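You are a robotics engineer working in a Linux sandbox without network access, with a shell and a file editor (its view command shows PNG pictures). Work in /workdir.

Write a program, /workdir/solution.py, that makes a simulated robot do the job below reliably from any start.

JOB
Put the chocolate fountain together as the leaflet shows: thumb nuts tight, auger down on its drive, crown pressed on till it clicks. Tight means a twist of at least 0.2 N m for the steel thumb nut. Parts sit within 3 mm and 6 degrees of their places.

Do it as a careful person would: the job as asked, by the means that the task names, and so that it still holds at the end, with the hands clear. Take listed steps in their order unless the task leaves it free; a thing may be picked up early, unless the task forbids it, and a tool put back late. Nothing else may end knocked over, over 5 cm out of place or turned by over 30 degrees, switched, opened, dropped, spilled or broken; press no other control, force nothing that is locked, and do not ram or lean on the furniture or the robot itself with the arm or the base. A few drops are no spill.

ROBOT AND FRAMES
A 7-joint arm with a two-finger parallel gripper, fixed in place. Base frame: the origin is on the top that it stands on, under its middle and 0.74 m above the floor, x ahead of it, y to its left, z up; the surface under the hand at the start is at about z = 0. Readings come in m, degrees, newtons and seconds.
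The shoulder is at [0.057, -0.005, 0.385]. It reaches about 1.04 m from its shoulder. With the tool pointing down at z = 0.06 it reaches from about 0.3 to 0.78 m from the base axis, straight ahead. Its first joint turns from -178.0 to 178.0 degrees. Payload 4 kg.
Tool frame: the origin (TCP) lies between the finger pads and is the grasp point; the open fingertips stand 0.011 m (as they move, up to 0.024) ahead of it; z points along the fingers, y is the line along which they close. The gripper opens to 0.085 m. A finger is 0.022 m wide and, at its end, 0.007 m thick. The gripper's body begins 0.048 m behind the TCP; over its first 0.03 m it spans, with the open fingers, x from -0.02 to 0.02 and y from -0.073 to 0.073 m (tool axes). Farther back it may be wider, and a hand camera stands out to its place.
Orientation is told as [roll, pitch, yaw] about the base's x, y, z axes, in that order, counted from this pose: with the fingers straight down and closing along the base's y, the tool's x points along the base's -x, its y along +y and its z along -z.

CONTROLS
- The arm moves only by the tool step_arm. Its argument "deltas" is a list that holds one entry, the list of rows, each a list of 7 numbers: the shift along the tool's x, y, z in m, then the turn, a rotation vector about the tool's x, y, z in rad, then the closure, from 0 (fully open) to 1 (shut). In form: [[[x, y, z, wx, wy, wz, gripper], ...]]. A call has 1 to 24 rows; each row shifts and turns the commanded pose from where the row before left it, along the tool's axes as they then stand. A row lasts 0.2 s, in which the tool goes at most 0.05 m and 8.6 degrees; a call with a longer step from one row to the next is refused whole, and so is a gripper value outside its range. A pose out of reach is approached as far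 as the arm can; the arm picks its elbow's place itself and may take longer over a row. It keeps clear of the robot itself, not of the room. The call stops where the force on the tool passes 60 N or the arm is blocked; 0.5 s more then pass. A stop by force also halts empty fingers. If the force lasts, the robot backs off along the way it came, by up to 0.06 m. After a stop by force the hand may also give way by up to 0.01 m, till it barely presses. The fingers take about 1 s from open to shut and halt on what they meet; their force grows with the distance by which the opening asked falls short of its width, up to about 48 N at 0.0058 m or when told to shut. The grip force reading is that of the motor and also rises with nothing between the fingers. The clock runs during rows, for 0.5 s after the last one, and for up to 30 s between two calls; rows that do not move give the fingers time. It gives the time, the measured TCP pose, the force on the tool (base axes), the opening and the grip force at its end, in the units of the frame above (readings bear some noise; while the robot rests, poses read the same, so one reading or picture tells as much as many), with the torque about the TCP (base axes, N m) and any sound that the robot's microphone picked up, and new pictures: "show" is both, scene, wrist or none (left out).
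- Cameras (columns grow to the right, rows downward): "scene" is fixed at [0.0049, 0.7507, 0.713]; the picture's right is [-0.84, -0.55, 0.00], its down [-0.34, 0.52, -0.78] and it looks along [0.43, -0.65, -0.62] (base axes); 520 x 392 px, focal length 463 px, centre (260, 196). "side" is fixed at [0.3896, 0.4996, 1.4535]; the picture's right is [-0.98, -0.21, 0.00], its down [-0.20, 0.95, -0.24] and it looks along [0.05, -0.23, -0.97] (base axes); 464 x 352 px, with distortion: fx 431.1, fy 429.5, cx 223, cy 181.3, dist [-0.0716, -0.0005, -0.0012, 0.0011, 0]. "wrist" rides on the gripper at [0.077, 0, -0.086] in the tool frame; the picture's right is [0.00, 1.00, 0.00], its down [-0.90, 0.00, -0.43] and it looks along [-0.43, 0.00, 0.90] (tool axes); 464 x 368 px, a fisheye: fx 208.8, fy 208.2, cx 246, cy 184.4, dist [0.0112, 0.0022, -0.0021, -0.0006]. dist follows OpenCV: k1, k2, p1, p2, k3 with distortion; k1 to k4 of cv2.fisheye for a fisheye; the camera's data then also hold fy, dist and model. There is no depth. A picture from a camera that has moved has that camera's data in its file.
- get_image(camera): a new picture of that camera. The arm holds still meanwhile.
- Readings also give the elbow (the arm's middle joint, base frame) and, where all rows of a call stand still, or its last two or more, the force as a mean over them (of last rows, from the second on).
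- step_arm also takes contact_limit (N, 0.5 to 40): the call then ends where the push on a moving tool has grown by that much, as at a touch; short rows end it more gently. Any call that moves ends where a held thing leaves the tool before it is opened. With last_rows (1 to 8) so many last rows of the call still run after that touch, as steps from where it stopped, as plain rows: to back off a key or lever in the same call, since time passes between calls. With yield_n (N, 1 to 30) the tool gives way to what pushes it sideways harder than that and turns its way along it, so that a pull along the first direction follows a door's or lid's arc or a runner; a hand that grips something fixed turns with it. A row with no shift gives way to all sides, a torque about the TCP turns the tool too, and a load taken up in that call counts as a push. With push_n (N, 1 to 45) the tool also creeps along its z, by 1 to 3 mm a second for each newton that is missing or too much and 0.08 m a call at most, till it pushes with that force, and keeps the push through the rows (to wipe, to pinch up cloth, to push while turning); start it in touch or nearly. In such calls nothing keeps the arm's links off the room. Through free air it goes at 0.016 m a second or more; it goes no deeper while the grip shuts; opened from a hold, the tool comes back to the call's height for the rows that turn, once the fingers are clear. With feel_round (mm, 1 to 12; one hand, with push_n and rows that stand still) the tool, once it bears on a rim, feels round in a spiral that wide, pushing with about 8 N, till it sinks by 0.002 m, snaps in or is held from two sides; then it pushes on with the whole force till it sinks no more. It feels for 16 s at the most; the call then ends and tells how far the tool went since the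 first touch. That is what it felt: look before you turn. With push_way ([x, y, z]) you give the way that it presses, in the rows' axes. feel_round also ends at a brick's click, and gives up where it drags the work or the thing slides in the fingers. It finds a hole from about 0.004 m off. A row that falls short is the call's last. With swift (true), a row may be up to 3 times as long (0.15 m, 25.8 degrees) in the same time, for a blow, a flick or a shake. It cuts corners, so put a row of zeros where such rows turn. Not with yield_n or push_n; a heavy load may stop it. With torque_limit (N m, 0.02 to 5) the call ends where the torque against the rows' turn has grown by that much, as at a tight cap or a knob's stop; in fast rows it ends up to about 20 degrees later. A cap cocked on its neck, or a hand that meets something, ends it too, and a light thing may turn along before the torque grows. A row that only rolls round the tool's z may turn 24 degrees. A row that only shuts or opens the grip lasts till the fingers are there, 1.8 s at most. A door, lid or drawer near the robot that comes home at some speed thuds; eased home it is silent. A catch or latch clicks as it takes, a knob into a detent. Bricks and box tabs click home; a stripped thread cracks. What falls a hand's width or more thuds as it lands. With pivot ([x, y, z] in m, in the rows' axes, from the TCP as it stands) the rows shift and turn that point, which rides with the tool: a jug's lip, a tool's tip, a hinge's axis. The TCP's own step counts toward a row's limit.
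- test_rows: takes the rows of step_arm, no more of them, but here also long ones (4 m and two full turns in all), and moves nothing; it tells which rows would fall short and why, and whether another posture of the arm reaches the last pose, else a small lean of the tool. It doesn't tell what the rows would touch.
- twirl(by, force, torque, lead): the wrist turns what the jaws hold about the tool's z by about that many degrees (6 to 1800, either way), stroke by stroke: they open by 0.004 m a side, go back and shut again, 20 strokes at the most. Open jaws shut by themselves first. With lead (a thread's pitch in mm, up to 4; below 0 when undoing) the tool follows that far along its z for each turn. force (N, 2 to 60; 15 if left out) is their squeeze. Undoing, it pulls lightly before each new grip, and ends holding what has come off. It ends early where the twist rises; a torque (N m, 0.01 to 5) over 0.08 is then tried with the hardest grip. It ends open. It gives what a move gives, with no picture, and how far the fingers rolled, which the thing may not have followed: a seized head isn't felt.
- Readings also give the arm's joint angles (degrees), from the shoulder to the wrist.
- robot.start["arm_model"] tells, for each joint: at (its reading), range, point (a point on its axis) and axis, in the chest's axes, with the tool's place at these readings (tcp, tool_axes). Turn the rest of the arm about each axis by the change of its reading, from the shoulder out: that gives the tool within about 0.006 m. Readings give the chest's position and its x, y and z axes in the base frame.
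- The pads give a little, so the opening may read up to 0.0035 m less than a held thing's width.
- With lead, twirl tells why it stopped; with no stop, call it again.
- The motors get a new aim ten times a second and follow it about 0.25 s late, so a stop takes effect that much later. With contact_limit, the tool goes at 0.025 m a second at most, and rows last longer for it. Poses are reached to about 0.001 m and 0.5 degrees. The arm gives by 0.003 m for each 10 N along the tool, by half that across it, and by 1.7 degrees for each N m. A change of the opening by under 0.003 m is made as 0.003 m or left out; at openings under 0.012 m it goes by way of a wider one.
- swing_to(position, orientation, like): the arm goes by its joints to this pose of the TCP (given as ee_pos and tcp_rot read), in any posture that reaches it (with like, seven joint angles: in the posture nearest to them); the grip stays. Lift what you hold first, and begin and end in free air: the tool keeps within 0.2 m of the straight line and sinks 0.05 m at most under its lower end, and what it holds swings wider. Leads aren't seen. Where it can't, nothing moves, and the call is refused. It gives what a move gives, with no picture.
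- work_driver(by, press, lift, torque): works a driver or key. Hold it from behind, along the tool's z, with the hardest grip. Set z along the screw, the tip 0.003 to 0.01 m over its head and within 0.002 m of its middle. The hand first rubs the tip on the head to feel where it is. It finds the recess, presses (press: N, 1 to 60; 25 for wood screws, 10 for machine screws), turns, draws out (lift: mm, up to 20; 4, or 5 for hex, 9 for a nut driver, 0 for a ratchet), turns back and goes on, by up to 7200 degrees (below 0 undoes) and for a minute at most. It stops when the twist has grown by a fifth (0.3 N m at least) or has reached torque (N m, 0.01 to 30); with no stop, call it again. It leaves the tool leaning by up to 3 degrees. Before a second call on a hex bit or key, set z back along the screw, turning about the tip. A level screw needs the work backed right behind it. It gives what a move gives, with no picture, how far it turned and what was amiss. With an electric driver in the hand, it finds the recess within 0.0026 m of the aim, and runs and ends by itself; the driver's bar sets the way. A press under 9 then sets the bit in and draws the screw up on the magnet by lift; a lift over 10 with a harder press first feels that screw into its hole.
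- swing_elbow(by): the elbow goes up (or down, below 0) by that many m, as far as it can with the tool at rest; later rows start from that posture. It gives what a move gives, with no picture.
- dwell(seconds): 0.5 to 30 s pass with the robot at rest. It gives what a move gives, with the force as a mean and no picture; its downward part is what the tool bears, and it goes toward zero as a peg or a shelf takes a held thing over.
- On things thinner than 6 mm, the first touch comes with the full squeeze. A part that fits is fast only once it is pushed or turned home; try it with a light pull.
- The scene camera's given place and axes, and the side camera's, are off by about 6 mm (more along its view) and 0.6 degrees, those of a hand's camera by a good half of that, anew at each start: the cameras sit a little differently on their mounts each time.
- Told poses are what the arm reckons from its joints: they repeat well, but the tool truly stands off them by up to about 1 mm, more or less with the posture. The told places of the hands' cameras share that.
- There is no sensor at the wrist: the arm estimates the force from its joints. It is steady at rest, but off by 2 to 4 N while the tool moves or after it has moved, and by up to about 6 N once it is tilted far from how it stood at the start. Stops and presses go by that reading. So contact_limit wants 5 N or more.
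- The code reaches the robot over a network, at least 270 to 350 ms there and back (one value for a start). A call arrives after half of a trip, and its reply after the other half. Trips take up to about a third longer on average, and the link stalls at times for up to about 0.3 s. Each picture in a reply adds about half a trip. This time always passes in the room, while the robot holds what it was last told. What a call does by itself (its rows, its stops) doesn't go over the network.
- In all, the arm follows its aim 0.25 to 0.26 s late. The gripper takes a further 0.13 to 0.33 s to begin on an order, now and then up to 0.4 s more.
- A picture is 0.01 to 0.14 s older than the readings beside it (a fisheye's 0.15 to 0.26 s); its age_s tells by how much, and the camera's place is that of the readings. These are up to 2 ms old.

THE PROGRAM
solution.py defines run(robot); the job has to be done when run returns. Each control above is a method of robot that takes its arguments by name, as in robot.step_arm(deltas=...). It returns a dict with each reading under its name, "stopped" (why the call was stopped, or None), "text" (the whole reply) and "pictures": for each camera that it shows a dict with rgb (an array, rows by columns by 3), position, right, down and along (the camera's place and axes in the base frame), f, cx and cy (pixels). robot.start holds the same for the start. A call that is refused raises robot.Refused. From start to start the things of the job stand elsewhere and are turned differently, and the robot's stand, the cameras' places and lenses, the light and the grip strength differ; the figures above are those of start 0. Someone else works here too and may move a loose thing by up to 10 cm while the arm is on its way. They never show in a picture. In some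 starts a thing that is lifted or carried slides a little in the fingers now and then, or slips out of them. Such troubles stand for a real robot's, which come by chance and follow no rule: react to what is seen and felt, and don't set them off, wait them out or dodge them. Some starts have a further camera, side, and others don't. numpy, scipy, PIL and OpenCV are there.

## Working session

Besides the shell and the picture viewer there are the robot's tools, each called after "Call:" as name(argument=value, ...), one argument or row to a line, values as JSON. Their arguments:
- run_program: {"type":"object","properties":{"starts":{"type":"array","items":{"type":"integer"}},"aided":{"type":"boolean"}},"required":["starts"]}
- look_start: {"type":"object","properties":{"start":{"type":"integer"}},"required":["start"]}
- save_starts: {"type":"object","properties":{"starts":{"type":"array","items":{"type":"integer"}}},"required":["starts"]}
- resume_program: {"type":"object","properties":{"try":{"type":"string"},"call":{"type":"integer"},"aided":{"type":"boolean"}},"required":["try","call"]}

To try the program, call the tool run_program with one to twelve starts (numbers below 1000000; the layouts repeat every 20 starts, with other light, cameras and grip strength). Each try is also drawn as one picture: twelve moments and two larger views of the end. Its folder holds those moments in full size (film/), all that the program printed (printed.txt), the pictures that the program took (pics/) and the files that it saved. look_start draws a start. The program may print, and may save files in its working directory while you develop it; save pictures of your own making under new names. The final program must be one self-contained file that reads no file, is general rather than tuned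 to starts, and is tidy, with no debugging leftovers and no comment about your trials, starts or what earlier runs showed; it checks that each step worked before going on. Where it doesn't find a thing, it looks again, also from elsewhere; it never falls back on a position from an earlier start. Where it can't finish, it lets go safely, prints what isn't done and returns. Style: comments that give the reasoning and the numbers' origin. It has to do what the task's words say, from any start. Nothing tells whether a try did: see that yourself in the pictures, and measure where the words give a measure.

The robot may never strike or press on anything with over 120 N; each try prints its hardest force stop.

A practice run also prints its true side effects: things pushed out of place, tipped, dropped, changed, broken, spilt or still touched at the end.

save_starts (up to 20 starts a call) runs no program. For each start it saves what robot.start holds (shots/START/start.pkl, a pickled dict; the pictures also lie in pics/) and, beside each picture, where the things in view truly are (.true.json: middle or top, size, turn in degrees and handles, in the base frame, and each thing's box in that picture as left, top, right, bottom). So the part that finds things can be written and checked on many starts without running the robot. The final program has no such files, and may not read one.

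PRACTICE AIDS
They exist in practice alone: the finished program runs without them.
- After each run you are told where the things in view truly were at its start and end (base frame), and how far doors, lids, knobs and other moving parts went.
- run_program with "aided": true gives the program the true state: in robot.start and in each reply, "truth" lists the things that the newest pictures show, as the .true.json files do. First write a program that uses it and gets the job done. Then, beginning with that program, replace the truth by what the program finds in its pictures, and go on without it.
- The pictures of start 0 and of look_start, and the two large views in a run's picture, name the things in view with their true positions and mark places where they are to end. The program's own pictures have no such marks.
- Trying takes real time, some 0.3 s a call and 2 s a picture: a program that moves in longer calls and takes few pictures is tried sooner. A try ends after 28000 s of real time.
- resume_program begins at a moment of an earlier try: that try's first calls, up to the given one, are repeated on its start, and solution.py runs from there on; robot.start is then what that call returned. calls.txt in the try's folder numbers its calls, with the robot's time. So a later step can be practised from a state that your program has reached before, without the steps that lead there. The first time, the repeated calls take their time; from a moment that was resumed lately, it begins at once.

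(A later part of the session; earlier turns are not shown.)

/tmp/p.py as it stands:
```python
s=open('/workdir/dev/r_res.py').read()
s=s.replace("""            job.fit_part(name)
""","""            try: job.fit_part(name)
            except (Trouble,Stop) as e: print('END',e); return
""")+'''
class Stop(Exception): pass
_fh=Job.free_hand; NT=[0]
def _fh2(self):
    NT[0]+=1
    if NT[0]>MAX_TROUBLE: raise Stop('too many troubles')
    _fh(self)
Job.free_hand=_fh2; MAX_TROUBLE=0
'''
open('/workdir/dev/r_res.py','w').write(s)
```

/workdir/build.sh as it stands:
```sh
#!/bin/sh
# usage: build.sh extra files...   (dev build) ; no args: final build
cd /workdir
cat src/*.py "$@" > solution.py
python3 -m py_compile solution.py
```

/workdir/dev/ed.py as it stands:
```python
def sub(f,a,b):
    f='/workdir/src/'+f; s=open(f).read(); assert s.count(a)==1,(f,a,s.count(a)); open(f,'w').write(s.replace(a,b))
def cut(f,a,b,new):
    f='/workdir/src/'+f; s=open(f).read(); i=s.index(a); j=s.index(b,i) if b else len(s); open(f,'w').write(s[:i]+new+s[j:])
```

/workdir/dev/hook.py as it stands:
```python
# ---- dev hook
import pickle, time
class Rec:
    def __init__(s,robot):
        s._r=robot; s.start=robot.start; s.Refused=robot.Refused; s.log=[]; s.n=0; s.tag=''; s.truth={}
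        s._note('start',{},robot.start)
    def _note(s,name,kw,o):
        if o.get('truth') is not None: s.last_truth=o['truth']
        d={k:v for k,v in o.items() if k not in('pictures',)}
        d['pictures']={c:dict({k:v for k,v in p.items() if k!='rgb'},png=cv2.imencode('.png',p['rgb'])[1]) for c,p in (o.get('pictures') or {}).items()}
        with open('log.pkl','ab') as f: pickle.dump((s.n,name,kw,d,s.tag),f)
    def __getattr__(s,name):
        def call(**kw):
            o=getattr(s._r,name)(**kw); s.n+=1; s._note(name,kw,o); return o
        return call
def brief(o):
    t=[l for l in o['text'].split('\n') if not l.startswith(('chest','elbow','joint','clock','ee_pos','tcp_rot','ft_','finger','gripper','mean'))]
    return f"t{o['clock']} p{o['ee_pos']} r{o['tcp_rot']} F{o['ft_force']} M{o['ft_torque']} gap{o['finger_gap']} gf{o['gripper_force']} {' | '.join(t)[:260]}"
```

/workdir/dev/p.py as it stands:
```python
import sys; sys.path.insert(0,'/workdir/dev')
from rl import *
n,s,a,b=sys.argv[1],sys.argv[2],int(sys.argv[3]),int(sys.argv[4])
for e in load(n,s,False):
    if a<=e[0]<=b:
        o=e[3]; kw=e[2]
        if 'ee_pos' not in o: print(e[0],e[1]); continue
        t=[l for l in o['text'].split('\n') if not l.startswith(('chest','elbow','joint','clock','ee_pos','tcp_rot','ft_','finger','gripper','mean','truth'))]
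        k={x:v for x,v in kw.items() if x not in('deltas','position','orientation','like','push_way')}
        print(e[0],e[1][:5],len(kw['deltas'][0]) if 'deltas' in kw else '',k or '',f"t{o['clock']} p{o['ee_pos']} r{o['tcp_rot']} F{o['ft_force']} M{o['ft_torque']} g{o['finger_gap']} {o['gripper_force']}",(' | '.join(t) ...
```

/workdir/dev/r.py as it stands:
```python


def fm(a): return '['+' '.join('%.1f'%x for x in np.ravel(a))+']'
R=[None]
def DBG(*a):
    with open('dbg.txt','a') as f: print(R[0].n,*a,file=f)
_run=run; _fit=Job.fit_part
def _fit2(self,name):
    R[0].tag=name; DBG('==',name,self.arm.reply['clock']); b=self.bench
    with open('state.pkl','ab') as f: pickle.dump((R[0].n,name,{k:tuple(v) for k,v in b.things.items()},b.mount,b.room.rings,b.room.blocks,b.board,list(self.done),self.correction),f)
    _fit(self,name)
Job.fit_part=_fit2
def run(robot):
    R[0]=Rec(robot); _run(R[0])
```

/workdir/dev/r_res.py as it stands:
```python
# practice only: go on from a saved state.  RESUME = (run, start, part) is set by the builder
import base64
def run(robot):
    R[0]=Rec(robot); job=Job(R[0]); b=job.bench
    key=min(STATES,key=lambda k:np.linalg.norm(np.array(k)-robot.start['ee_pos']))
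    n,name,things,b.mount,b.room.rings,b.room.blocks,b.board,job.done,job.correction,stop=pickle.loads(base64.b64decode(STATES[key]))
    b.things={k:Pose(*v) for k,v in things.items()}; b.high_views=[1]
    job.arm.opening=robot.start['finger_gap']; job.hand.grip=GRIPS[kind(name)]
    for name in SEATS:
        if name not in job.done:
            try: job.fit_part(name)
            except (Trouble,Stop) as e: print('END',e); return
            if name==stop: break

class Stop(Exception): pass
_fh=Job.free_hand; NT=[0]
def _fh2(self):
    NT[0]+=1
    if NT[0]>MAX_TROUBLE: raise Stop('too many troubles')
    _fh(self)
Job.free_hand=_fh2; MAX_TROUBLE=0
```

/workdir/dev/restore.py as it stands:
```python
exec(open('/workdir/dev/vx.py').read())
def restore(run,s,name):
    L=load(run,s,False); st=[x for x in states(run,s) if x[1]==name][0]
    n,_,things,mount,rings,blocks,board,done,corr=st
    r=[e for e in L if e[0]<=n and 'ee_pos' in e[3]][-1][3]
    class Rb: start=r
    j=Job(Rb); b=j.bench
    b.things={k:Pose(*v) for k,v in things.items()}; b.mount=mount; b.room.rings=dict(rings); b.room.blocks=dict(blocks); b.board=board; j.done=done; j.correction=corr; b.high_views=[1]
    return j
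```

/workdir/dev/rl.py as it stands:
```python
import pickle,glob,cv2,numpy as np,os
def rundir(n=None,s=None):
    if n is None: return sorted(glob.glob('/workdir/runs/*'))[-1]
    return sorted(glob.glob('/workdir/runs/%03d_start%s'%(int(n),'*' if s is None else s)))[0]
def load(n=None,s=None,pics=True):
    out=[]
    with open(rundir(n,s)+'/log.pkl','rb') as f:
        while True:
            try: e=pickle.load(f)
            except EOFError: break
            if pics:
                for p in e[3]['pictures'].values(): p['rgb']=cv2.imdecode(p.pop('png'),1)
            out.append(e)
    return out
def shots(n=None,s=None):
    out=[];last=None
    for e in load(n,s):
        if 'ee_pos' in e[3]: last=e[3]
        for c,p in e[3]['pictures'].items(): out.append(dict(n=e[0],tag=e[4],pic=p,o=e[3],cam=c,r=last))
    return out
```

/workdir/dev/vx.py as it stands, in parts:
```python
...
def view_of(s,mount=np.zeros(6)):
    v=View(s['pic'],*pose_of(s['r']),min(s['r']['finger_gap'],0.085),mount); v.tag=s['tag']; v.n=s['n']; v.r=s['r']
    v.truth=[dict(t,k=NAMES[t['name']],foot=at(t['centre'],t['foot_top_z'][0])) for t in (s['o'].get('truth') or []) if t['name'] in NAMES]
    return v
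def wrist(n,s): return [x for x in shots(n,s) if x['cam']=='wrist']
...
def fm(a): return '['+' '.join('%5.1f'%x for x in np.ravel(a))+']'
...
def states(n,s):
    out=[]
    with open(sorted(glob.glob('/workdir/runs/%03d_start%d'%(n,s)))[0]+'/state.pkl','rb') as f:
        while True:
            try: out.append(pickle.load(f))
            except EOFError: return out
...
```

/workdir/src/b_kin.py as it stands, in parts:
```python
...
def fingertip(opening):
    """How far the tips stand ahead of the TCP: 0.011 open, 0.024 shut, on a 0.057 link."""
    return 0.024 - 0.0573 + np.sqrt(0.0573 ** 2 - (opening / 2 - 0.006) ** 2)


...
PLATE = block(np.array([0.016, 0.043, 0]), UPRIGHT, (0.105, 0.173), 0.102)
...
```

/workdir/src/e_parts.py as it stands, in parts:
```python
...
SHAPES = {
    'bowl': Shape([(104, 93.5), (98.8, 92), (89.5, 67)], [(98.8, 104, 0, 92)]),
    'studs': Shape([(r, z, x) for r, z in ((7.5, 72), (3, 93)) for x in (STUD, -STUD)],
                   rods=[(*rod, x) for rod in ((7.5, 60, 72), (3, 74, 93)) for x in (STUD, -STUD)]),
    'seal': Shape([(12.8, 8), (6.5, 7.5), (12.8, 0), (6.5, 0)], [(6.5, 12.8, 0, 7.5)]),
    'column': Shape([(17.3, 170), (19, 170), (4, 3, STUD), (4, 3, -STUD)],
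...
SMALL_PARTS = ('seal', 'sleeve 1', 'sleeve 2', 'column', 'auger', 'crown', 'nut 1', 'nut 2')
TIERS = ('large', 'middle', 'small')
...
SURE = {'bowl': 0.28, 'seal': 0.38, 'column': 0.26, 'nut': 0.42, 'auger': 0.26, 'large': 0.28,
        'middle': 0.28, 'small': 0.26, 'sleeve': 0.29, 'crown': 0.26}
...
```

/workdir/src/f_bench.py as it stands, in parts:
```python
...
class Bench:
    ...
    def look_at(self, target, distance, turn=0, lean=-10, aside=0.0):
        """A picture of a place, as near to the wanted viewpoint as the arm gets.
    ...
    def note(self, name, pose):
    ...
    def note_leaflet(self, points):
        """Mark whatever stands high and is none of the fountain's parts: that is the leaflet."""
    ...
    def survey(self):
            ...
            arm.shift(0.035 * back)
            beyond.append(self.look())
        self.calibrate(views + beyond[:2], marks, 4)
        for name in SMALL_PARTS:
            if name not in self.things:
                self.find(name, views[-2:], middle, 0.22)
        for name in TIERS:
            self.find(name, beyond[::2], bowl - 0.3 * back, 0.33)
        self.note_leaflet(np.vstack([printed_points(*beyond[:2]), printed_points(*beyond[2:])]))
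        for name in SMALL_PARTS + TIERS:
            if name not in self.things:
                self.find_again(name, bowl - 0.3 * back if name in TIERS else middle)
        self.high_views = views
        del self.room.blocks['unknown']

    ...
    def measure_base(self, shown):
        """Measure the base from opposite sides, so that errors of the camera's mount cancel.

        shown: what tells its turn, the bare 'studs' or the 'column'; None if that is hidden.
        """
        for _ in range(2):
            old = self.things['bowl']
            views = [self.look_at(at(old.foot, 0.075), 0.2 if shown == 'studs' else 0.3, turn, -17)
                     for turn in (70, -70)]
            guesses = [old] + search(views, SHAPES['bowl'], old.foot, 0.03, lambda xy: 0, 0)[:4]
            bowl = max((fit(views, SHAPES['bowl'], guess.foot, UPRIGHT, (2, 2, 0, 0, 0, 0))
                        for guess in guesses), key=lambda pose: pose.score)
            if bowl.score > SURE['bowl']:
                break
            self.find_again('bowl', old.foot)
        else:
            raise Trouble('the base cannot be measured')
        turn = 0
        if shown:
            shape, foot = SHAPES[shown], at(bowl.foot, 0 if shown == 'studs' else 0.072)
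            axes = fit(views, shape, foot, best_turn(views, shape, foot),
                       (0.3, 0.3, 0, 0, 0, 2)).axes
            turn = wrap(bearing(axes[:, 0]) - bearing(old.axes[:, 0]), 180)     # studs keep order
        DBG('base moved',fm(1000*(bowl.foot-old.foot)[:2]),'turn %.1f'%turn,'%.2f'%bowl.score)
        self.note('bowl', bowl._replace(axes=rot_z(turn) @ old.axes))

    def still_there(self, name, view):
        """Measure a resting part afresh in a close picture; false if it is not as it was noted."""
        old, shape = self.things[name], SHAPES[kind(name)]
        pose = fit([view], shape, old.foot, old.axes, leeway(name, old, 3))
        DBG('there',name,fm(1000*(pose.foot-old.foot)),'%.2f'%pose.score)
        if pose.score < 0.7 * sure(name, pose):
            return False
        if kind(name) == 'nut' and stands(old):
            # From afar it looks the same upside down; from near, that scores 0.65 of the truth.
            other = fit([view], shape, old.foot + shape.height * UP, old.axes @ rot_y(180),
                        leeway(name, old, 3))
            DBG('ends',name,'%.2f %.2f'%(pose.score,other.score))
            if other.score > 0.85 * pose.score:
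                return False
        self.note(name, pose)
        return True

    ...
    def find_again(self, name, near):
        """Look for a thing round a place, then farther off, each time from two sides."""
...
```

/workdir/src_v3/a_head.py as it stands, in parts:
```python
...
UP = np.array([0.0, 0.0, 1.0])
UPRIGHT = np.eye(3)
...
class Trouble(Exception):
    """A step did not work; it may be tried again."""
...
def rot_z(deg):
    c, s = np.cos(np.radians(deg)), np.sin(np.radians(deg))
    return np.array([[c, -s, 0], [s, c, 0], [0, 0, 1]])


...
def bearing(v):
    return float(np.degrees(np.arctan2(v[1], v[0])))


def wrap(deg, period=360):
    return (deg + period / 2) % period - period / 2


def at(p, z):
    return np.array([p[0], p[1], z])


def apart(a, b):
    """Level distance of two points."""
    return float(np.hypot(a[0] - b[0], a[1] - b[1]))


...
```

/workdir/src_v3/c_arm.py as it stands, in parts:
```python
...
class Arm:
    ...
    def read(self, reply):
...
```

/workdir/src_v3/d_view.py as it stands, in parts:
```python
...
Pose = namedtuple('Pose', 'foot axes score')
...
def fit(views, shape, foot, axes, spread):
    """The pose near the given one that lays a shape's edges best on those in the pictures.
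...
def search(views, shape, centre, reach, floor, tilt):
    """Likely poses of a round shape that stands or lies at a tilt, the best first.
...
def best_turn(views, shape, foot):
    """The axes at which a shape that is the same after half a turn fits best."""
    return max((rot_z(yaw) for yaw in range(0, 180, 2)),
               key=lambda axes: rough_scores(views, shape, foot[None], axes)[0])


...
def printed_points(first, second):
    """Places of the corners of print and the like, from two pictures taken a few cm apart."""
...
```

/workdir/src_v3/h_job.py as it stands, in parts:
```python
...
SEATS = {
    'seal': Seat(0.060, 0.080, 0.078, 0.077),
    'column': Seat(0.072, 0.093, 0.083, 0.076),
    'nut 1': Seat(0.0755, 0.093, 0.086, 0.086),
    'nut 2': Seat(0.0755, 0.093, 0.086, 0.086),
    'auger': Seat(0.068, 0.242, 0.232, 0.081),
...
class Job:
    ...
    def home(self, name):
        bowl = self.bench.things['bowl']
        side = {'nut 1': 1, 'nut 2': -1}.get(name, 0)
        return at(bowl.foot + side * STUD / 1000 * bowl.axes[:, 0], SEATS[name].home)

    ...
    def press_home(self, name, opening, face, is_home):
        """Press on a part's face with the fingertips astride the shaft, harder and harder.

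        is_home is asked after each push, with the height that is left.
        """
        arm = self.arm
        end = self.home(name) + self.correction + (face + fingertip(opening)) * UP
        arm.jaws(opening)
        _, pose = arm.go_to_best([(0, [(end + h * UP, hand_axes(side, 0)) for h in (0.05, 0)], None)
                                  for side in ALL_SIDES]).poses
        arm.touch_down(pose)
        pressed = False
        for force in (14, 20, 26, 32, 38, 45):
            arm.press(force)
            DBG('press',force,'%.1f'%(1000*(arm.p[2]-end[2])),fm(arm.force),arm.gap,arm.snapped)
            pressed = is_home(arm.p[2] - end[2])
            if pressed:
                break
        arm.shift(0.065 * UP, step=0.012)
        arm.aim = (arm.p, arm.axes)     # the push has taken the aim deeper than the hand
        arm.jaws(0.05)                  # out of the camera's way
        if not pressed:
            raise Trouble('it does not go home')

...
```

View /workdir/v/a.png

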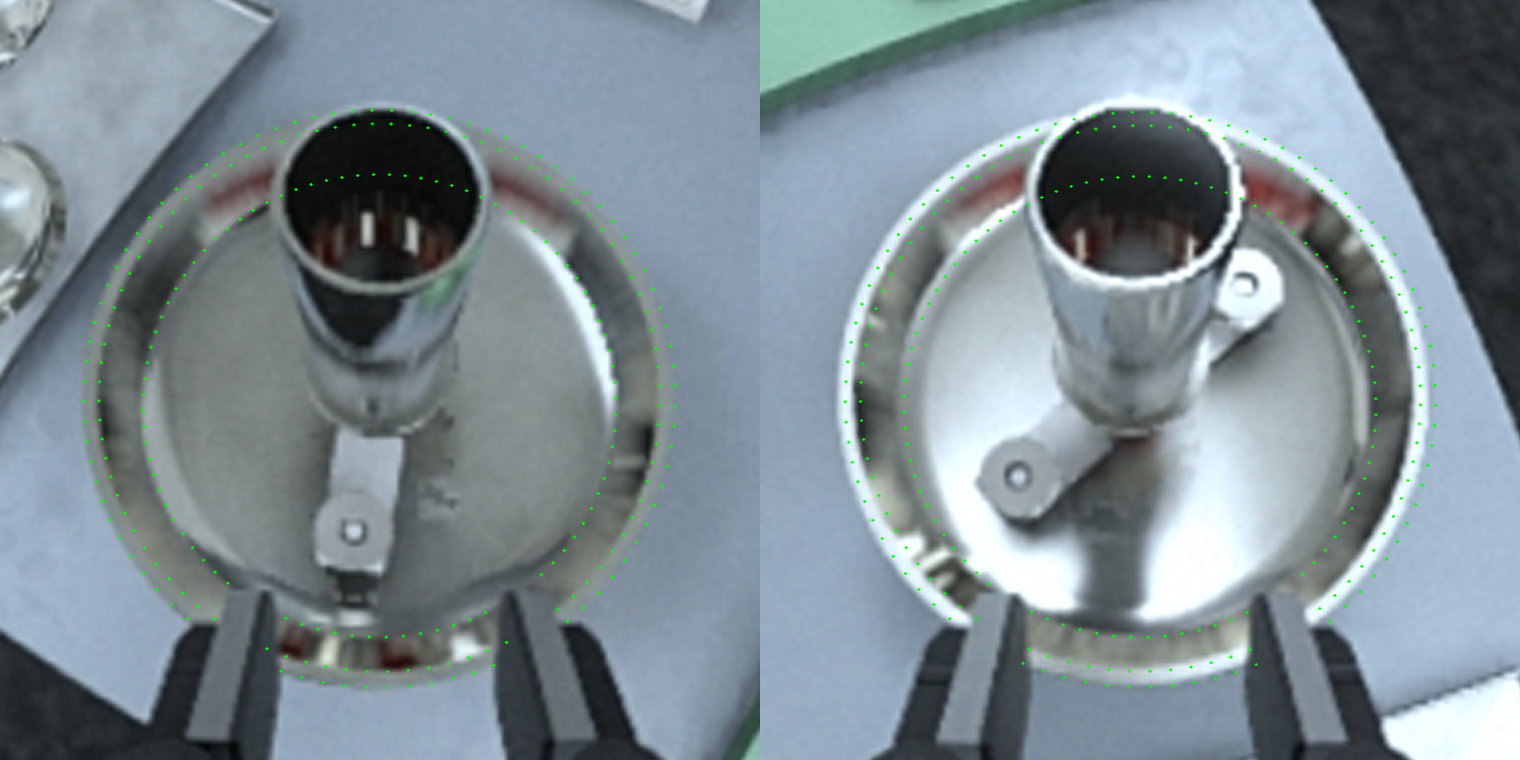

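```bash
cd /workdir && cat > /tmp/e5.py <<'E'
exec(open('/workdir/dev/ed.py').read())
sub('f_bench.py','''        self.note_leaflet(np.vstack([printed_points(*beyond[:2]), printed_points(*beyond[2:])]))
        for name in SMALL_PARTS + TIERS:
            if name not in self.things:
                self.find_again(name, bowl - 0.3 * back if name in TIERS else middle)
''','''        for name in SMALL_PARTS + TIERS:
            if name not in self.things:
                self.find_again(name, bowl - 0.3 * back if name in TIERS else middle)
        self.note_leaflet(np.vstack([printed_points(*beyond[:2]), printed_points(*beyond[2:])]))
''')
cut('f_bench.py',"        for _ in range(2):\n            old = self.things['bowl']","    def still_there",'''        shape = SHAPES['bowl']
        for _ in range(2):
            old = self.things['bowl']
            views = [self.look_at(at(old.foot, 0.075), 0.2 if shown == 'studs' else 0.3, turn, -17)
                     for turn in (70, -70)]
            guesses = [old] + search(views, shape, old.foot, 0.03, lambda xy: 0, 0)[:4]
            seen = [max((fit([view], shape, guess.foot, UPRIGHT, (2, 2, 0, 0, 0, 0))
                         for guess in guesses), key=lambda pose: pose.score) for view in views]
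            DBG('base views',fm(1000*(seen[0].foot-seen[1].foot)[:2]),'%.2f %.2f'%(seen[0].score,seen[1].score))
            # The two differ by up to 4 mm; farther apart, the worse one is a false match.
            best = max(seen, key=lambda pose: pose.score)
            foot = np.mean([pose.foot for pose in seen if apart(pose.foot, best.foot) < 0.006], 0)
            if best.score > SURE['bowl']:
                break
            self.find_again('bowl', old.foot)
        else:
            raise Trouble('the base cannot be measured')
        turn = 0
        if shown:
            shape, place = SHAPES[shown], at(foot, 0 if shown == 'studs' else 0.072)
            axes = fit(views, shape, place, best_turn(views, shape, place),
                       (0.3, 0.3, 0, 0, 0, 2)).axes
            turn = wrap(bearing(axes[:, 0]) - bearing(old.axes[:, 0]), 180)     # studs keep order
        DBG('base moved',fm(1000*(foot-old.foot)[:2]),'turn %.1f'%turn,'at',fm(1000*foot[:2]),'%.1f'%bearing((rot_z(turn) @ old.axes)[:,0]))
        self.note('bowl', Pose(foot, rot_z(turn) @ old.axes, best.score))

''')
sub('h_job.py',"end = self.home(name) + self.correction + (face + fingertip(opening)) * UP","end = at(self.bench.things[name].foot, SEATS[name].home + face + fingertip(opening))")
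E
python3 /tmp/e5.py && cat > /tmp/t9.py <<'E'
exec(open('/workdir/dev/restore.py').read())
import re
for run,ss in ((31,(117,135,122,116,118,119)),(29,(101,103,105,109,114,115))):
  for s in ss:
    D=open(glob.glob('/workdir/runs/%03d_start%d/dbg.txt'%(run,s))[0]).read().split('\n')
    W=wrist(run,s); out=[]
    for name,k in (('seal',0),('auger',-1)):
        j=restore(run,s,name); b=j.bench
        n0=[x[0] for x in states(run,s) if x[1]==name][0]
        n=[int(l.split()[0]) for l in D if 'base moved' in l and int(l.split()[0])>=n0][0]
        V=iter([view_of(x,b.mount) for x in W if x['n']<=n][-2:])
        b.look_at=lambda *a,**k: next(V)
        DBG=lambda *a: out.append(' '.join(map(str,a[1:] if 'views' in a[0] else a[4:])))
        b.measure_base('studs' if name=='seal' else None)
    print(s,*out,sep=' | ',flush=True)
E
python3 /tmp/t9.py
```

```text
117 | [ -0.9   0.7] 0.58 0.51 | [465.9  36.0] 65.6 | [  3.8  -0.0] 0.46 0.58 | [465.5  37.2] 65.6
135 | [ -0.3  -0.2] 0.54 0.50 | [439.6  80.9] -17.2 | [  0.8  -0.5] 0.41 0.51 | [439.0  81.0] -17.2
122 | [ -1.0  -0.2] 0.52 0.56 | [378.4 114.9] 45.8 | [ -0.6  -0.9] 0.42 0.50 | [378.0 112.5] 45.8
116 | [ -0.2   0.1] 0.57 0.54 | [509.9 120.7] 38.2 | [ -0.0   0.9] 0.43 0.49 | [509.2 120.7] 38.2
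118 | [  0.7  -0.2] 0.55 0.53 | [474.6 133.5] 55.7 | [  0.1  -0.1] 0.42 0.52 | [474.9 133.4] 55.7
119 | [ -0.3   0.2] 0.58 0.52 | [401.3 -230.5] -68.7 | [ -0.2   1.5] 0.44 0.47 | [401.2 -230.6] -68.7
101 | [ -0.4   0.3] 0.55 0.54 | [460.2 148.4] 48.7 | [ -0.5   0.5] 0.45 0.52 | [460.6 148.2] 48.7
103 | [  0.1   0.2] 0.56 0.53 | [483.1 181.3] -43.1 | [  0.1   0.8] 0.41 0.45 | [483.0 181.6] -43.3
105 | [ -0.8   0.2] 0.58 0.57 | [470.8  89.9] 59.5 | [ -0.2   0.0] 0.45 0.53 | [470.5  90.2] 59.5
109 | [ -0.2   0.4] 0.59 0.54 | [443.6 -142.1] 65.7 | [  0.3   0.7] 0.47 0.48 | [443.6 -141.8] 65.7
114 | [  0.0   0.4] 0.48 0.44 | [477.8  72.1] -33.9 | [ -0.2   0.9] 0.39 0.48 | [477.7  72.5] -33.9
115 | [ -0.1   0.3] 0.60 0.62 | [440.4  82.9] -17.1 | [ -0.3  -0.3] 0.43 0.49 | [440.3  83.2] -17.3
```

```bash
cd /workdir && python3 dev/p.py 31 117 321 329 60; python3 - <<'E'
import sys; sys.path.insert(0,'/workdir/dev')
from rl import *
for e in load(31,117,False):
    if e[0] in (324,325,327,328,26,27,28,29): print(e[0],e[1],e[3].get('joint angles'),[ (c,p.get('age_s')) for c,p in e[3].get('pictures',{}).items()])
E
```

```text
321 step_ 5  t868.8 p[0.4307, -0.0202, 0.1631] r[-0.3, -19.9, 36.0] F[-1.6, 1.3, 0.3] M[-0.21, -0.18, 0.03] g0.0356 0.1 
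322 step_ 5  t871.0 p[0.4302, -0.0199, 0.3129] r[-0.3, -19.9, 35.9] F[-2.1, 0.4, -0.2] M[-0.06, -0.39, -0.11] g0.0356 0.0 
323 swing   t874.6 p[0.4889, 0.1186, 0.316] r[0.1, 28.9, 74.6] F[0.9, -0.2, -2.2] M[-0.13, -0.04, -0.29] g0.0356 0.1 
324 step_ 2  t875.8 p[0.4882, 0.1184, 0.2563] r[0.1, 29.0, 74.5] F[-1.2, -0.4, 0.9] M[0.13, -0.29, -0.11] g0.0356 0.0 
325 get_image
326 swing   t881.9 p[0.8509, 0.0466, 0.3505] r[9.9, 55.4, -167.7] F[-1.6, -0.1, 1.8] M[-0.04, 0.17, 0.07] g0.0356 0.1 
327 swing   t887.1 p[0.5006, -0.0415, 0.2564] r[0.0, 29.2, -65.6] F[-2.6, -0.2, 1.5] M[-0.13, -0.44, -0.02] g0.0356 0.1 
328 get_image
329 step_ 1  t891.2 p[0.501, -0.0415, 0.2562] r[0.0, 29.2, -65.6] F[-2.7, -0.2, 1.8] M[-0.13, -0.46, -0.03] g0.0356 0.1 
26 get_image None [('wrist', 0.256)]
27 swing_to [-2.9, 41.7, -13.5, 99.9, -75.6, -4.3, 76.7] []
28 swing_to [-10.6, 39.8, -0.7, 100.4, -17.5, 50.9, 137.4] []
29 get_image None [('wrist', 0.248)]
324 step_arm [30.1, 41.0, 1.7, 82.8, 19.6, 78.0, -142.0] []
325 get_image None [('wrist', 0.23)]
327 swing_to [-7.0, 41.7, 21.8, 84.3, 147.6, -82.8, -27.2] []
328 get_image None [('wrist', 0.25)]
```

```bash
cd /workdir && ./build.sh dev/hook.py dev/r.py && echo built
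```

```text
built
```

Call:
run_program(
  starts=[138,137,120,124,126,127,128,130,131,132,133,121],
)

```text
start 138: the program ran to its end; ended at 1070 s after 450 calls; force stops 0; side effects: none; picture: runs/032_start138/film.png
truly, at the start (base frame, m): chocolate fountain base middle [0.475, 0.133, 0.047], turned 56.0 degrees; shaft seal middle [0.365, 0.317, 0.024], turned 130.0 degrees; fountain column middle [0.186, 0.227, 0.105], turned 130.0 degrees; fountain auger middle [0.106, 0.323, 0.104], turned 130.0 degrees; large fountain tier middle [0.692, -0.163, 0.025], turned 131.0 degrees; spacer sleeve middle [0.294, 0.261, 0.032], turned 130.0 degrees; middle fountain tier middle [0.691, -0.007, 0.025], turned 131.0 degrees; spacer sleeve middle [0.238, 0.329, 0.032], turned 130.0 degrees; small fountain tier middle [0.819, -0.07, 0.025], turned 131.0 degrees; fountain crown middle [0.182, 0.397, 0.034], turned 130.0 degrees; steel thumb nut middle [0.314, 0.379, 0.028], turned 130.0 degrees; steel thumb nut middle [0.262, 0.44, 0.028], turned 130.0 degrees; fountain tray middle [0.708, -0.079, 0.006], turned 131.0 degrees; fountain leaflet middle [0.402, -0.285, 0.133], turned 146.0 degrees
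truly, at the end (base frame, m): chocolate fountain base middle [0.475, 0.133, 0.047], turned 56.0 degrees; shaft seal middle [0.476, 0.133, 0.064], turned 85.0 degrees; fountain column middle [0.476, 0.133, 0.157], turned 56.0 degrees; fountain auger middle [0.475, 0.133, 0.168], turned 58.0 degrees; large fountain tier middle [0.476, 0.133, 0.121], turned 131.0 degrees; spacer sleeve middle [0.476, 0.133, 0.154], turned 116.0 degrees; middle fountain tier middle [0.475, 0.133, 0.164], turned 131.0 degrees; spacer sleeve middle [0.475, 0.133, 0.197], turned 100.0 degrees; small fountain tier middle [0.475, 0.133, 0.207], turned 115.0 degrees; fountain crown middle [0.476, 0.133, 0.246], turned -156.0 degrees; steel thumb nut middle [0.504, 0.176, 0.083], turned 167.0 degrees; steel thumb nut middle [0.446, 0.09, 0.083], turned -29.0 degrees; fountain tray middle [0.708, -0.079, 0.006], turned 131.0 degrees
The fountain is put together.

start 137: the program ran to its end; ended at 1125 s after 468 calls; force stops 0; side effects: none; picture: runs/032_start137/film.png
truly, at the start (base frame, m): chocolate fountain base middle [0.467, 0.037, 0.047], turned -115.0 degrees; shaft seal middle [0.344, 0.289, 0.024], turned 133.0 degrees; fountain column middle [0.17, 0.189, 0.105], turned 133.0 degrees; fountain auger middle [0.085, 0.28, 0.104], turned 133.0 degrees; large fountain tier middle [0.639, -0.272, 0.025], turned 130.0 degrees; spacer sleeve middle [0.276, 0.229, 0.032], turned 133.0 degrees; middle fountain tier middle [0.641, -0.116, 0.025], turned 130.0 degrees; spacer sleeve middle [0.216, 0.293, 0.032], turned 133.0 degrees; small fountain tier middle [0.768, -0.181, 0.025], turned 130.0 degrees; fountain crown middle [0.157, 0.358, 0.034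], turned 133.0 degrees; steel thumb nut middle [0.289, 0.347, 0.028], turned 133.0 degrees; steel thumb nut middle [0.235, 0.406, 0.028], turned 133.0 degrees
truly, at the end (base frame, m): chocolate fountain base middle [0.467, 0.037, 0.047], turned -115.0 degrees; shaft seal middle [0.467, 0.037, 0.064], turned 58.0 degrees; fountain column middle [0.467, 0.036, 0.157], turned 66.0 degrees; fountain auger middle [0.467, 0.037, 0.168], turned 66.0 degrees; large fountain tier middle [0.467, 0.036, 0.121], turned 131.0 degrees; spacer sleeve middle [0.466, 0.037, 0.154], turned 117.0 degrees; middle fountain tier middle [0.466, 0.036, 0.164], turned 135.0 degrees; spacer sleeve middle [0.467, 0.037, 0.197], turned 118.0 degrees; small fountain tier middle [0.467, 0.037, 0.207], turned 115.0 degrees; fountain crown middle [0.467, 0.036, 0.246], turned -151.0 degrees; steel thumb nut middle [0.445, -0.01, 0.083], turned -21.0 degrees; steel thumb nut middle [0.489, 0.084, 0.083], turned 148.0 degrees; fountain tray middle [0.657, -0.189, 0.006], turned 130.0 degrees
The fountain is put together.

start 120: the program ran to its end; ended at 1113 s after 453 calls; force stops 0; side effects: none; picture: runs/032_start120/film.png
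truly, at the start (base frame, m): chocolate fountain base middle [0.485, -0.026, 0.047], turned 127.0 degrees; shaft seal middle [0.368, 0.204, 0.024], turned 108.0 degrees; fountain column middle [0.168, 0.185, 0.105], turned 108.0 degrees; fountain auger middle [0.129, 0.304, 0.104], turned 108.0 degrees; large fountain tier middle [0.731, -0.268, 0.025], turned 133.0 degrees; spacer sleeve middle [0.282, 0.178, 0.032], turned 108.0 degrees; middle fountain tier middle [0.727, -0.112, 0.025], turned 133.0 degrees; spacer sleeve middle [0.254, 0.261, 0.032], turned 108.0 degrees; small fountain tier middle [0.856, -0.172, 0.025], turned 133.0 degrees; fountain crown middle [0.226, 0.345, 0.034], turned 108.0 degrees; steel thumb nut middle [0.342, 0.28, 0.028], turned 108.0 degrees; steel thumb nut middle [0.317, 0.356, 0.028], turned 108.0 degrees; fountain parts board middle [0.244, 0.258, 0.01], turned 108.0 degrees
truly, at the end (base frame, m): chocolate fountain base middle [0.485, -0.026, 0.047], turned 127.0 degrees; fountain column middle [0.486, -0.026, 0.157], turned 126.0 degrees; fountain auger middle [0.485, -0.026, 0.168], turned 39.0 degrees; large fountain tier middle [0.486, -0.026, 0.121], turned -169.0 degrees; spacer sleeve middle [0.486, -0.026, 0.154], turned 48.0 degrees; middle fountain tier middle [0.487, -0.026, 0.164], turned 153.0 degrees; spacer sleeve middle [0.487, -0.026, 0.197], turned 37.0 degrees; small fountain tier middle [0.486, -0.026, 0.207], turned -170.0 degrees; fountain crown middle [0.486, -0.026, 0.246], turned 4.0 degrees; steel thumb nut middle [0.516, -0.068, 0.083], turned -6.0 degrees; steel thumb nut middle [0.454, 0.016, 0.083], turned -132.0 degrees; fountain leaflet middle [0.361, -0.331, 0.133], turned 152.0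 degrees
middle: the part slipped out of the fingers
The fountain is put together.

start 124: the program ran to its end; ended at 1167 s after 475 calls; force stops 0; side effects: none; picture: runs/032_start124/film.png
truly, at the start (base frame, m): chocolate fountain base middle [0.544, 0.123, 0.047], turned 99.0 degrees; shaft seal middle [0.377, 0.353, 0.024], turned 146.0 degrees; fountain column middle [0.231, 0.216, 0.105], turned 146.0 degrees; fountain auger middle [0.127, 0.285, 0.104], turned 146.0 degrees; large fountain tier middle [0.745, -0.219, 0.025], turned 131.0 degrees; spacer sleeve middle [0.325, 0.279, 0.032], turned 146.0 degrees; middle fountain tier middle [0.743, -0.063, 0.025], turned 131.0 degrees; spacer sleeve middle [0.252, 0.328, 0.032], turned 146.0 degrees; small fountain tier middle [0.872, -0.125, 0.025], turned 131.0 degrees; fountain crown middle [0.179, 0.377, 0.034], turned 146.0 degrees; steel thumb nut middle [0.31, 0.397, 0.028], turned 146.0 degrees; steel thumb nut middle [0.244, 0.442, 0.028], turned 146.0 degrees; fountain parts board middle [0.246, 0.32, 0.01], turned 146.0 degrees
truly, at the end (base frame, m): chocolate fountain base middle [0.544, 0.123, 0.047], turned 99.0 degrees; shaft seal middle [0.544, 0.123, 0.064], turned 117.0 degrees; fountain column middle [0.544, 0.123, 0.157], turned 100.0 degrees; fountain auger middle [0.544, 0.123, 0.168], turned 97.0 degrees; large fountain tier middle [0.544, 0.123, 0.121], turned 146.0 degrees; spacer sleeve middle [0.543, 0.123, 0.154], turned 131.0 degrees; middle fountain tier middle [0.544, 0.123, 0.164], turned 131.0 degrees; spacer sleeve middle [0.543, 0.123, 0.197], turned 85.0 degrees; small fountain tier middle [0.544, 0.123, 0.207], turned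 117.0 degrees; fountain crown middle [0.544, 0.123, 0.246], turned 56.0 degrees; steel thumb nut middle [0.535, 0.174, 0.083], turned 90.0 degrees; steel thumb nut middle [0.552, 0.072, 0.083], turned -11.0 degrees
nut 2: it has slid in the fingers
The fountain is put together.

start 126: the program ran to its end; ended at 1140 s after 472 calls; force stops 0; side effects: none; picture: runs/032_start126/film.png
truly, at the start (base frame, m): chocolate fountain base middle [0.458, 0.157, 0.047], turned 33.0 degrees; shaft seal middle [0.343, 0.316, 0.024], turned 131.0 degrees; fountain column middle [0.165, 0.224, 0.105], turned 131.0 degrees; fountain auger middle [0.084, 0.319, 0.104], turned 131.0 degrees; large fountain tier middle [0.685, -0.141, 0.025], turned 139.0 degrees; spacer sleeve middle [0.273, 0.259, 0.032], turned 131.0 degrees; middle fountain tier middle [0.663, 0.014, 0.025], turned 139.0 degrees; spacer sleeve middle [0.216, 0.326, 0.032], turned 131.0 degrees; small fountain tier middle [0.799, -0.032, 0.025], turned 139.0 degrees; fountain crown middle [0.158, 0.393, 0.034], turned 131.0 degrees; steel thumb nut middle [0.291, 0.377, 0.028], turned 131.0 degrees; steel thumb nut middle [0.239, 0.438, 0.028], turned 131.0 degrees; fountain leaflet middle [0.403, -0.255, 0.133], turned 128.0 degrees; fountain tray middle [0.69, -0.056, 0.006], turned 139.0 degrees
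truly, at the end (base frame, m): chocolate fountain base middle [0.459, 0.157, 0.047], turned 33.0 degrees; shaft seal middle [0.459, 0.157, 0.064], turned 90.0 degrees; fountain column middle [0.459, 0.157, 0.157], turned 33.0 degrees; fountain auger middle [0.459, 0.157, 0.168], turned 37.0 degrees; large fountain tier middle [0.459, 0.156, 0.121], turned 142.0 degrees; spacer sleeve middle [0.459, 0.157, 0.153], turned 116.0 degrees; middle fountain tier middle [0.459, 0.157, 0.164], turned 139.0 degrees; spacer sleeve middle [0.459, 0.157, 0.197], turned 125.0 degrees; small fountain tier middle [0.459, 0.158, 0.207], turned 127.0 degrees; fountain crown middle [0.459, 0.157, 0.246], turned -143.0 degrees; steel thumb nut middle [0.415, 0.129, 0.083], turned -11.0 degrees; steel thumb nut middle [0.502, 0.185, 0.083], turned 142.0 degrees; fountain tray middle [0.69, -0.056, 0.006], turned 139.0 degrees
column: it has slid in the fingers
The fountain is put together.

start 127: the program ran to its end; ended at 1758 s after 659 calls; force stops 0; side effects: none; picture: runs/032_start127/film.png
truly, at the start (base frame, m): chocolate fountain base middle [0.572, 0.135, 0.047], turned -39.0 degrees; shaft seal middle [0.42, 0.313, 0.024], turned 135.0 degrees; fountain column middle [0.249, 0.208, 0.105], turned 135.0 degrees; fountain auger middle [0.162, 0.297, 0.104], turned 135.0 degrees; large fountain tier middle [0.689, -0.205, 0.025], turned 134.0 degrees; spacer sleeve middle [0.354, 0.251, 0.032], turned 135.0 degrees; middle fountain tier middle [0.679, -0.049, 0.025], turned 134.0 degrees; spacer sleeve middle [0.293, 0.314, 0.032], turned 135.0 degrees; small fountain tier middle [0.811, -0.105, 0.025], turned 134.0 degrees; fountain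 crown middle [0.231, 0.377, 0.034], turned 135.0 degrees; steel thumb nut middle [0.364, 0.37, 0.028], turned 135.0 degrees; steel thumb nut middle [0.308, 0.427, 0.028], turned 135.0 degrees; fountain parts board middle [0.285, 0.307, 0.01], turned 135.0 degrees
truly, at the end (base frame, m): chocolate fountain base middle [0.572, 0.135, 0.047], turned -39.0 degrees; shaft seal middle [0.573, 0.135, 0.064], turned 119.0 degrees; fountain column middle [0.573, 0.135, 0.157], turned 141.0 degrees; fountain auger middle [0.572, 0.135, 0.168], turned 47.0 degrees; large fountain tier middle [0.573, 0.135, 0.121], turned 164.0 degrees; middle fountain tier middle [0.573, 0.136, 0.164], turned 164.0 degrees; spacer sleeve middle [0.573, 0.135, 0.197], turned 75.0 degrees; small fountain tier middle [0.573, 0.135, 0.207], turned 179.0 degrees; fountain crown middle [0.373, 0.169, 0.024], turned -86.0 degrees; steel thumb nut middle [0.532, 0.168, 0.083], turned -107.0 degrees; steel thumb nut middle [0.612, 0.102, 0.083], turned 11.0 degrees; fountain parts board middle [0.285, 0.307, 0.01], turned 135.0 degrees; fountain leaflet middle [0.372, -0.271, 0.133], turned 143.0 degrees; fountain tray middle [0.7, -0.121, 0.006], turned 134.0 degrees
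crown: the part slipped out of the fingers
crown: the crown is not to be found
crown: the crown is not to be found
crown: the crown is not to be found
crown: the crown is not to be found
crown: the crown is not to be found
crown: the crown is not to be found
Stopped: the crown is not to be found.  Not fitted: crown

start 128: the program ran to its end; ended at 1137 s after 460 calls; force stops 0; side effects: none; picture: runs/032_start128/film.png
truly, at the start (base frame, m): chocolate fountain base middle [0.462, 0.135, 0.047], turned 113.0 degrees; shaft seal middle [0.342, 0.325, 0.024], turned 127.0 degrees; fountain column middle [0.158, 0.244, 0.105], turned 127.0 degrees; fountain auger middle [0.084, 0.344, 0.104], turned 127.0 degrees; large fountain tier middle [0.642, -0.215, 0.025], turned 128.0 degrees; spacer sleeve middle [0.268, 0.273, 0.032], turned 127.0 degrees; middle fountain tier middle [0.649, -0.059, 0.025], turned 128.0 degrees; spacer sleeve middle [0.216, 0.343, 0.032], turned 127.0 degrees; small fountain tier middle [0.774, -0.129, 0.025], turned 128.0 degrees; fountain crown middle [0.163, 0.414, 0.034], turned 127.0 degrees; steel thumb nut middle [0.294, 0.389, 0.028], turned 127.0 degrees; steel thumb nut middle [0.246, 0.453, 0.028], turned 127.0 degrees
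truly, at the end (base frame, m): chocolate fountain base middle [0.462, 0.134, 0.047], turned 113.0 degrees; shaft seal middle [0.462, 0.135, 0.064], turned 97.0 degrees; fountain column middle [0.463, 0.134, 0.157], turned 113.0 degrees; fountain auger middle [0.462, 0.134, 0.168], turned 22.0 degrees; large fountain tier middle [0.463, 0.134, 0.121], turned 144.0 degrees; spacer sleeve middle [0.462, 0.135, 0.197], turned 112.0 degrees; middle fountain tier middle [0.462, 0.134, 0.164], turned 143.0 degrees; spacer sleeve middle [0.462, 0.135, 0.154], turned 112.0 degrees; small fountain tier middle [0.462, 0.134, 0.207], turned 112.0 degrees; fountain crown middle [0.463, 0.134, 0.246], turned -157.0 degrees; steel thumb nut middle [0.482, 0.087, 0.083], turned -18.0 degrees; steel thumb nut middle [0.442, 0.182, 0.083], turned -96.0 degrees
The fountain is put together.

start 130: the program ran to its end; ended at 1189 s after 500 calls; force stops 0; side effects: none; picture: runs/032_start130/film.png
truly, at the start (base frame, m): chocolate fountain base middle [0.419, -0.123, 0.047], turned -3.0 degrees; shaft seal middle [0.423, 0.112, 0.024], turned 88.0 degrees; fountain column middle [0.229, 0.162, 0.105], turned 88.0 degrees; fountain auger middle [0.233, 0.287, 0.104], turned 88.0 degrees; large fountain tier middle [0.351, -0.449, 0.025], turned 92.0 degrees; spacer sleeve middle [0.333, 0.116, 0.032], turned 88.0 degrees; middle fountain tier middle [0.449, -0.327, 0.025], turned 92.0 degrees; spacer sleeve middle [0.335, 0.204, 0.032], turned 88.0 degrees; small fountain tier middle [0.509, -0.457, 0.025], turned 92.0 degrees; fountain crown middle [0.338, 0.292, 0.034], turned 88.0 degrees; steel thumb nut middle [0.425, 0.192, 0.028], turned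 88.0 degrees; steel thumb nut middle [0.427, 0.272, 0.028], turned 88.0 degrees; fountain parts board middle [0.325, 0.205, 0.01], turned 88.0 degrees
truly, at the end (base frame, m): chocolate fountain base middle [0.419, -0.123, 0.047], turned -2.0 degrees; shaft seal middle [0.419, -0.123, 0.064], turned 43.0 degrees; fountain column middle [0.419, -0.123, 0.157], turned -3.0 degrees; fountain auger middle [0.419, -0.123, 0.168], turned -4.0 degrees; large fountain tier middle [0.419, -0.124, 0.121], turned 92.0 degrees; spacer sleeve middle [0.419, -0.123, 0.154], turned 74.0 degrees; middle fountain tier middle [0.419, -0.123, 0.164], turned 138.0 degrees; spacer sleeve middle [0.419, -0.123, 0.197], turned 73.0 degrees; small fountain tier middle [0.419, -0.123, 0.208], turned 92.0 degrees; fountain crown middle [0.419, -0.123, 0.246], turned 160.0 degrees; steel thumb nut middle [0.367, -0.121, 0.083], turned -52.0 degrees; steel thumb nut middle [0.471, -0.125, 0.083], turned 112.0 degrees; fountain tray middle [0.416, -0.394, 0.006], turned 92.0 degrees
The fountain is put together.

start 131: the program ran to its end; ended at 1064 s after 440 calls; force stops 0; side effects: none; picture: runs/032_start131/film.png
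truly, at the start (base frame, m): chocolate fountain base middle [0.43, 0.344, 0.047], turned 9.0 degrees; shaft seal middle [0.23, 0.434, 0.024], turned 177.0 degrees; fountain column middle [0.174, 0.241, 0.105], turned 177.0 degrees; fountain auger middle [0.05, 0.248, 0.104], turned 177.0 degrees; large fountain tier middle [0.784, 0.307, 0.025], turned -178.0 degrees; spacer sleeve middle [0.223, 0.344, 0.032], turned 177.0 degrees; middle fountain tier middle [0.662, 0.404, 0.025], turned -178.0 degrees; spacer sleeve middle [0.135, 0.349, 0.032], turned 177.0 degrees; small fountain tier middle [0.792, 0.464, 0.025], turned -178.0 degrees; fountain crown middle [0.047, 0.353, 0.034], turned 177.0 degrees; steel thumb nut middle [0.15, 0.438, 0.028], turned 177.0 degrees; steel thumb nut middle [0.07, 0.442, 0.028], turned 177.0 degrees; fountain parts board middle [0.135, 0.339, 0.01], turned 177.0 degrees
truly, at the end (base frame, m): chocolate fountain base middle [0.43, 0.344, 0.047], turned 10.0 degrees; shaft seal middle [0.43, 0.345, 0.064], turned 141.0 degrees; fountain column middle [0.43, 0.345, 0.157], turned -170.0 degrees; fountain auger middle [0.43, 0.344, 0.168], turned 7.0 degrees; large fountain tier middle [0.43, 0.345, 0.121], turned -140.0 degrees; spacer sleeve middle [0.431, 0.345, 0.154], turned 132.0 degrees; middle fountain tier middle [0.431, 0.345, 0.164], turned -163.0 degrees; spacer sleeve middle [0.43, 0.345, 0.197], turned 117.0 degrees; small fountain tier middle [0.43, 0.345, 0.207], turned 153.0 degrees; fountain crown middle [0.43, 0.345, 0.246], turned 87.0 degrees; steel thumb nut middle [0.378, 0.336, 0.083], turned -98.0 degrees; steel thumb nut middle [0.481, 0.353, 0.083], turned 78.0 degrees; fountain parts board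 middle [0.135, 0.339, 0.01], turned 177.0 degrees
The fountain is put together.

start 132: the program ran to its end; ended at 1068 s after 439 calls; force stops 0; side effects: none; picture: runs/032_start132/film.png
truly, at the start (base frame, m): chocolate fountain base middle [0.425, 0.347, 0.047], turned 113.0 degrees; shaft seal middle [0.2, 0.471, 0.024], turned -179.0 degrees; fountain column middle [0.159, 0.275, 0.105], turned -179.0 degrees; fountain auger middle [0.034, 0.273, 0.104], turned -179.0 degrees; large fountain tier middle [0.78, 0.304, 0.025], turned 176.0 degrees; spacer sleeve middle [0.2, 0.381, 0.032], turned -179.0 degrees; middle fountain tier middle [0.67, 0.414, 0.025], turned 176.0 degrees; spacer sleeve middle [0.112, 0.379, 0.032], turned -179.0 degrees; small fountain tier middle [0.805, 0.459, 0.025], turned 176.0 degrees; fountain crown middle [0.024, 0.378, 0.034], turned -179.0 degrees; steel thumb nut middle [0.12, 0.47, 0.028], turned -179.0 degrees; steel thumb nut middle [0.04, 0.468, 0.028], turned -179.0 degrees; fountain parts board middle [0.112, 0.369, 0.01], turned -179.0 degrees
truly, at the end (base frame, m): chocolate fountain base middle [0.425, 0.347, 0.047], turned 114.0 degrees; shaft seal middle [0.426, 0.347, 0.064], turned 138.0 degrees; fountain column middle [0.425, 0.347, 0.157], turned 114.0 degrees; fountain auger middle [0.425, 0.347, 0.168], turned 19.0 degrees; large fountain tier middle [0.425, 0.347, 0.121], turned -139.0 degrees; spacer sleeve middle [0.425, 0.347, 0.154], turned 136.0 degrees; middle fountain tier middle [0.425, 0.347, 0.164], turned -169.0 degrees; spacer sleeve middle [0.425, 0.346, 0.197], turned 117.0 degrees; small fountain tier middle [0.425, 0.347, 0.207], turned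 146.0 degrees; fountain crown middle [0.425, 0.347, 0.246], turned 74.0 degrees; steel thumb nut middle [0.404, 0.395, 0.083], turned -51.0 degrees; steel thumb nut middle [0.446, 0.299, 0.083], turned 53.0 degrees; fountain parts board middle [0.112, 0.369, 0.01], turned -179.0 degrees
The fountain is put together.

start 133: the program ran to its end; ended at 1115 s after 461 calls; force stops 0; side effects: none; picture: runs/032_start133/film.png
truly, at the start (base frame, m): chocolate fountain base middle [0.405, 0.106, 0.047], turned 143.0 degrees; shaft seal middle [0.301, 0.359, 0.024], turned 149.0 degrees; fountain column middle [0.163, 0.214, 0.105], turned 149.0 degrees; fountain auger middle [0.056, 0.277, 0.104], turned 149.0 degrees; large fountain tier middle [0.689, -0.223, 0.025], turned 140.0 degrees; spacer sleeve middle [0.254, 0.282, 0.032], turned 149.0 degrees; middle fountain tier middle [0.663, -0.069, 0.025], turned 140.0 degrees; spacer sleeve middle [0.178, 0.327, 0.032], turned 149.0 degrees; small fountain tier middle [0.8, -0.11, 0.025], turned 140.0 degrees; fountain crown middle [0.102, 0.372, 0.034], turned 149.0 degrees; steel thumb nut middle [0.232, 0.4, 0.028], turned 149.0 degrees; steel thumb nut middle [0.164, 0.44, 0.028], turned 149.0 degrees; fountain parts board middle [0.173, 0.319, 0.01], turned 149.0 degrees
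truly, at the end (base frame, m): chocolate fountain base middle [0.403, 0.106, 0.047], turned 143.0 degrees; shaft seal middle [0.404, 0.106, 0.064], turned 106.0 degrees; fountain column middle [0.403, 0.107, 0.157], turned 143.0 degrees; fountain auger middle [0.403, 0.106, 0.168], turned -41.0 degrees; large fountain tier middle [0.403, 0.107, 0.121], turned 134.0 degrees; middle fountain tier middle [0.404, 0.107, 0.164], turned 140.0 degrees; spacer sleeve middle [0.404, 0.107, 0.197], turned -166.0 degrees; small fountain tier middle [0.404, 0.107, 0.207], turned 126.0 degrees; fountain crown middle [0.403, 0.107, 0.246], turned -136.0 degrees; steel thumb nut middle [0.362, 0.137, 0.083], turned -72.0 degrees; steel thumb nut middle [0.445, 0.075, 0.083], turned 23.0 degrees; fountain leaflet middle [0.388, -0.245, 0.133], turned 138.0 degrees
The fountain is put together.

start 121: the program ran to its end; ended at 1337 s after 545 calls; force stops 0; side effects: none; picture: runs/032_start121/film.png
truly, at the start (base frame, m): chocolate fountain base middle [0.46, 0.149, 0.047], turned 49.0 degrees; shaft seal middle [0.301, 0.262, 0.024], turned 121.0 degrees; fountain column middle [0.258, 0.295, 0.042], turned 117.0 degrees; fountain auger middle [0.048, 0.308, 0.104], turned 120.0 degrees; large fountain tier middle [0.628, -0.177, 0.025], turned 136.0 degrees; spacer sleeve middle [0.23, 0.222, 0.032], turned 126.0 degrees; middle fountain tier middle [0.614, -0.022, 0.025], turned 136.0 degrees; spacer sleeve middle [0.184, 0.32, 0.032], turned 122.0 degrees; small fountain tier middle [0.747, -0.074, 0.025], turned 136.0 degrees; fountain crown middle [0.133, 0.368, 0.034], turned 121.0 degrees; steel thumb nut middle [0.281, 0.354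, 0.028], turned -5.0 degrees; steel thumb nut middle [0.219, 0.399, 0.028], turned 121.0 degrees; fountain tray middle [0.637, -0.093, 0.006], turned 136.0 degrees; fountain leaflet middle [0.347, -0.276, 0.133], turned 130.0 degrees
truly, at the end (base frame, m): chocolate fountain base middle [0.46, 0.149, 0.047], turned 49.0 degrees; shaft seal middle [0.461, 0.149, 0.064], turned 106.0 degrees; fountain column middle [0.459, 0.149, 0.157], turned 48.0 degrees; fountain auger middle [0.46, 0.149, 0.168], turned 52.0 degrees; large fountain tier middle [0.46, 0.148, 0.121], turned 151.0 degrees; spacer sleeve middle [0.46, 0.149, 0.154], turned 157.0 degrees; middle fountain tier middle [0.46, 0.149, 0.164], turned 166.0 degrees; spacer sleeve middle [0.459, 0.149, 0.197], turned 108.0 degrees; small fountain tier middle [0.46, 0.149, 0.207], turned 140.0 degrees; fountain crown middle [0.459, 0.149, 0.246], turned -155.0 degrees; steel thumb nut middle [0.426, 0.11, 0.083], turned -100.0 degrees; steel thumb nut middle [0.494, 0.188, 0.083], turned -13.0 degrees; fountain tray middle [0.637, -0.093, 0.006], turned 136.0 degrees
nut 2: not as it was, looking again
nut 2: it has fallen over, turning it up
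nut 2: it has fallen over, turning it up
nut 2: not as it was, looking again
The fountain is put together.
```

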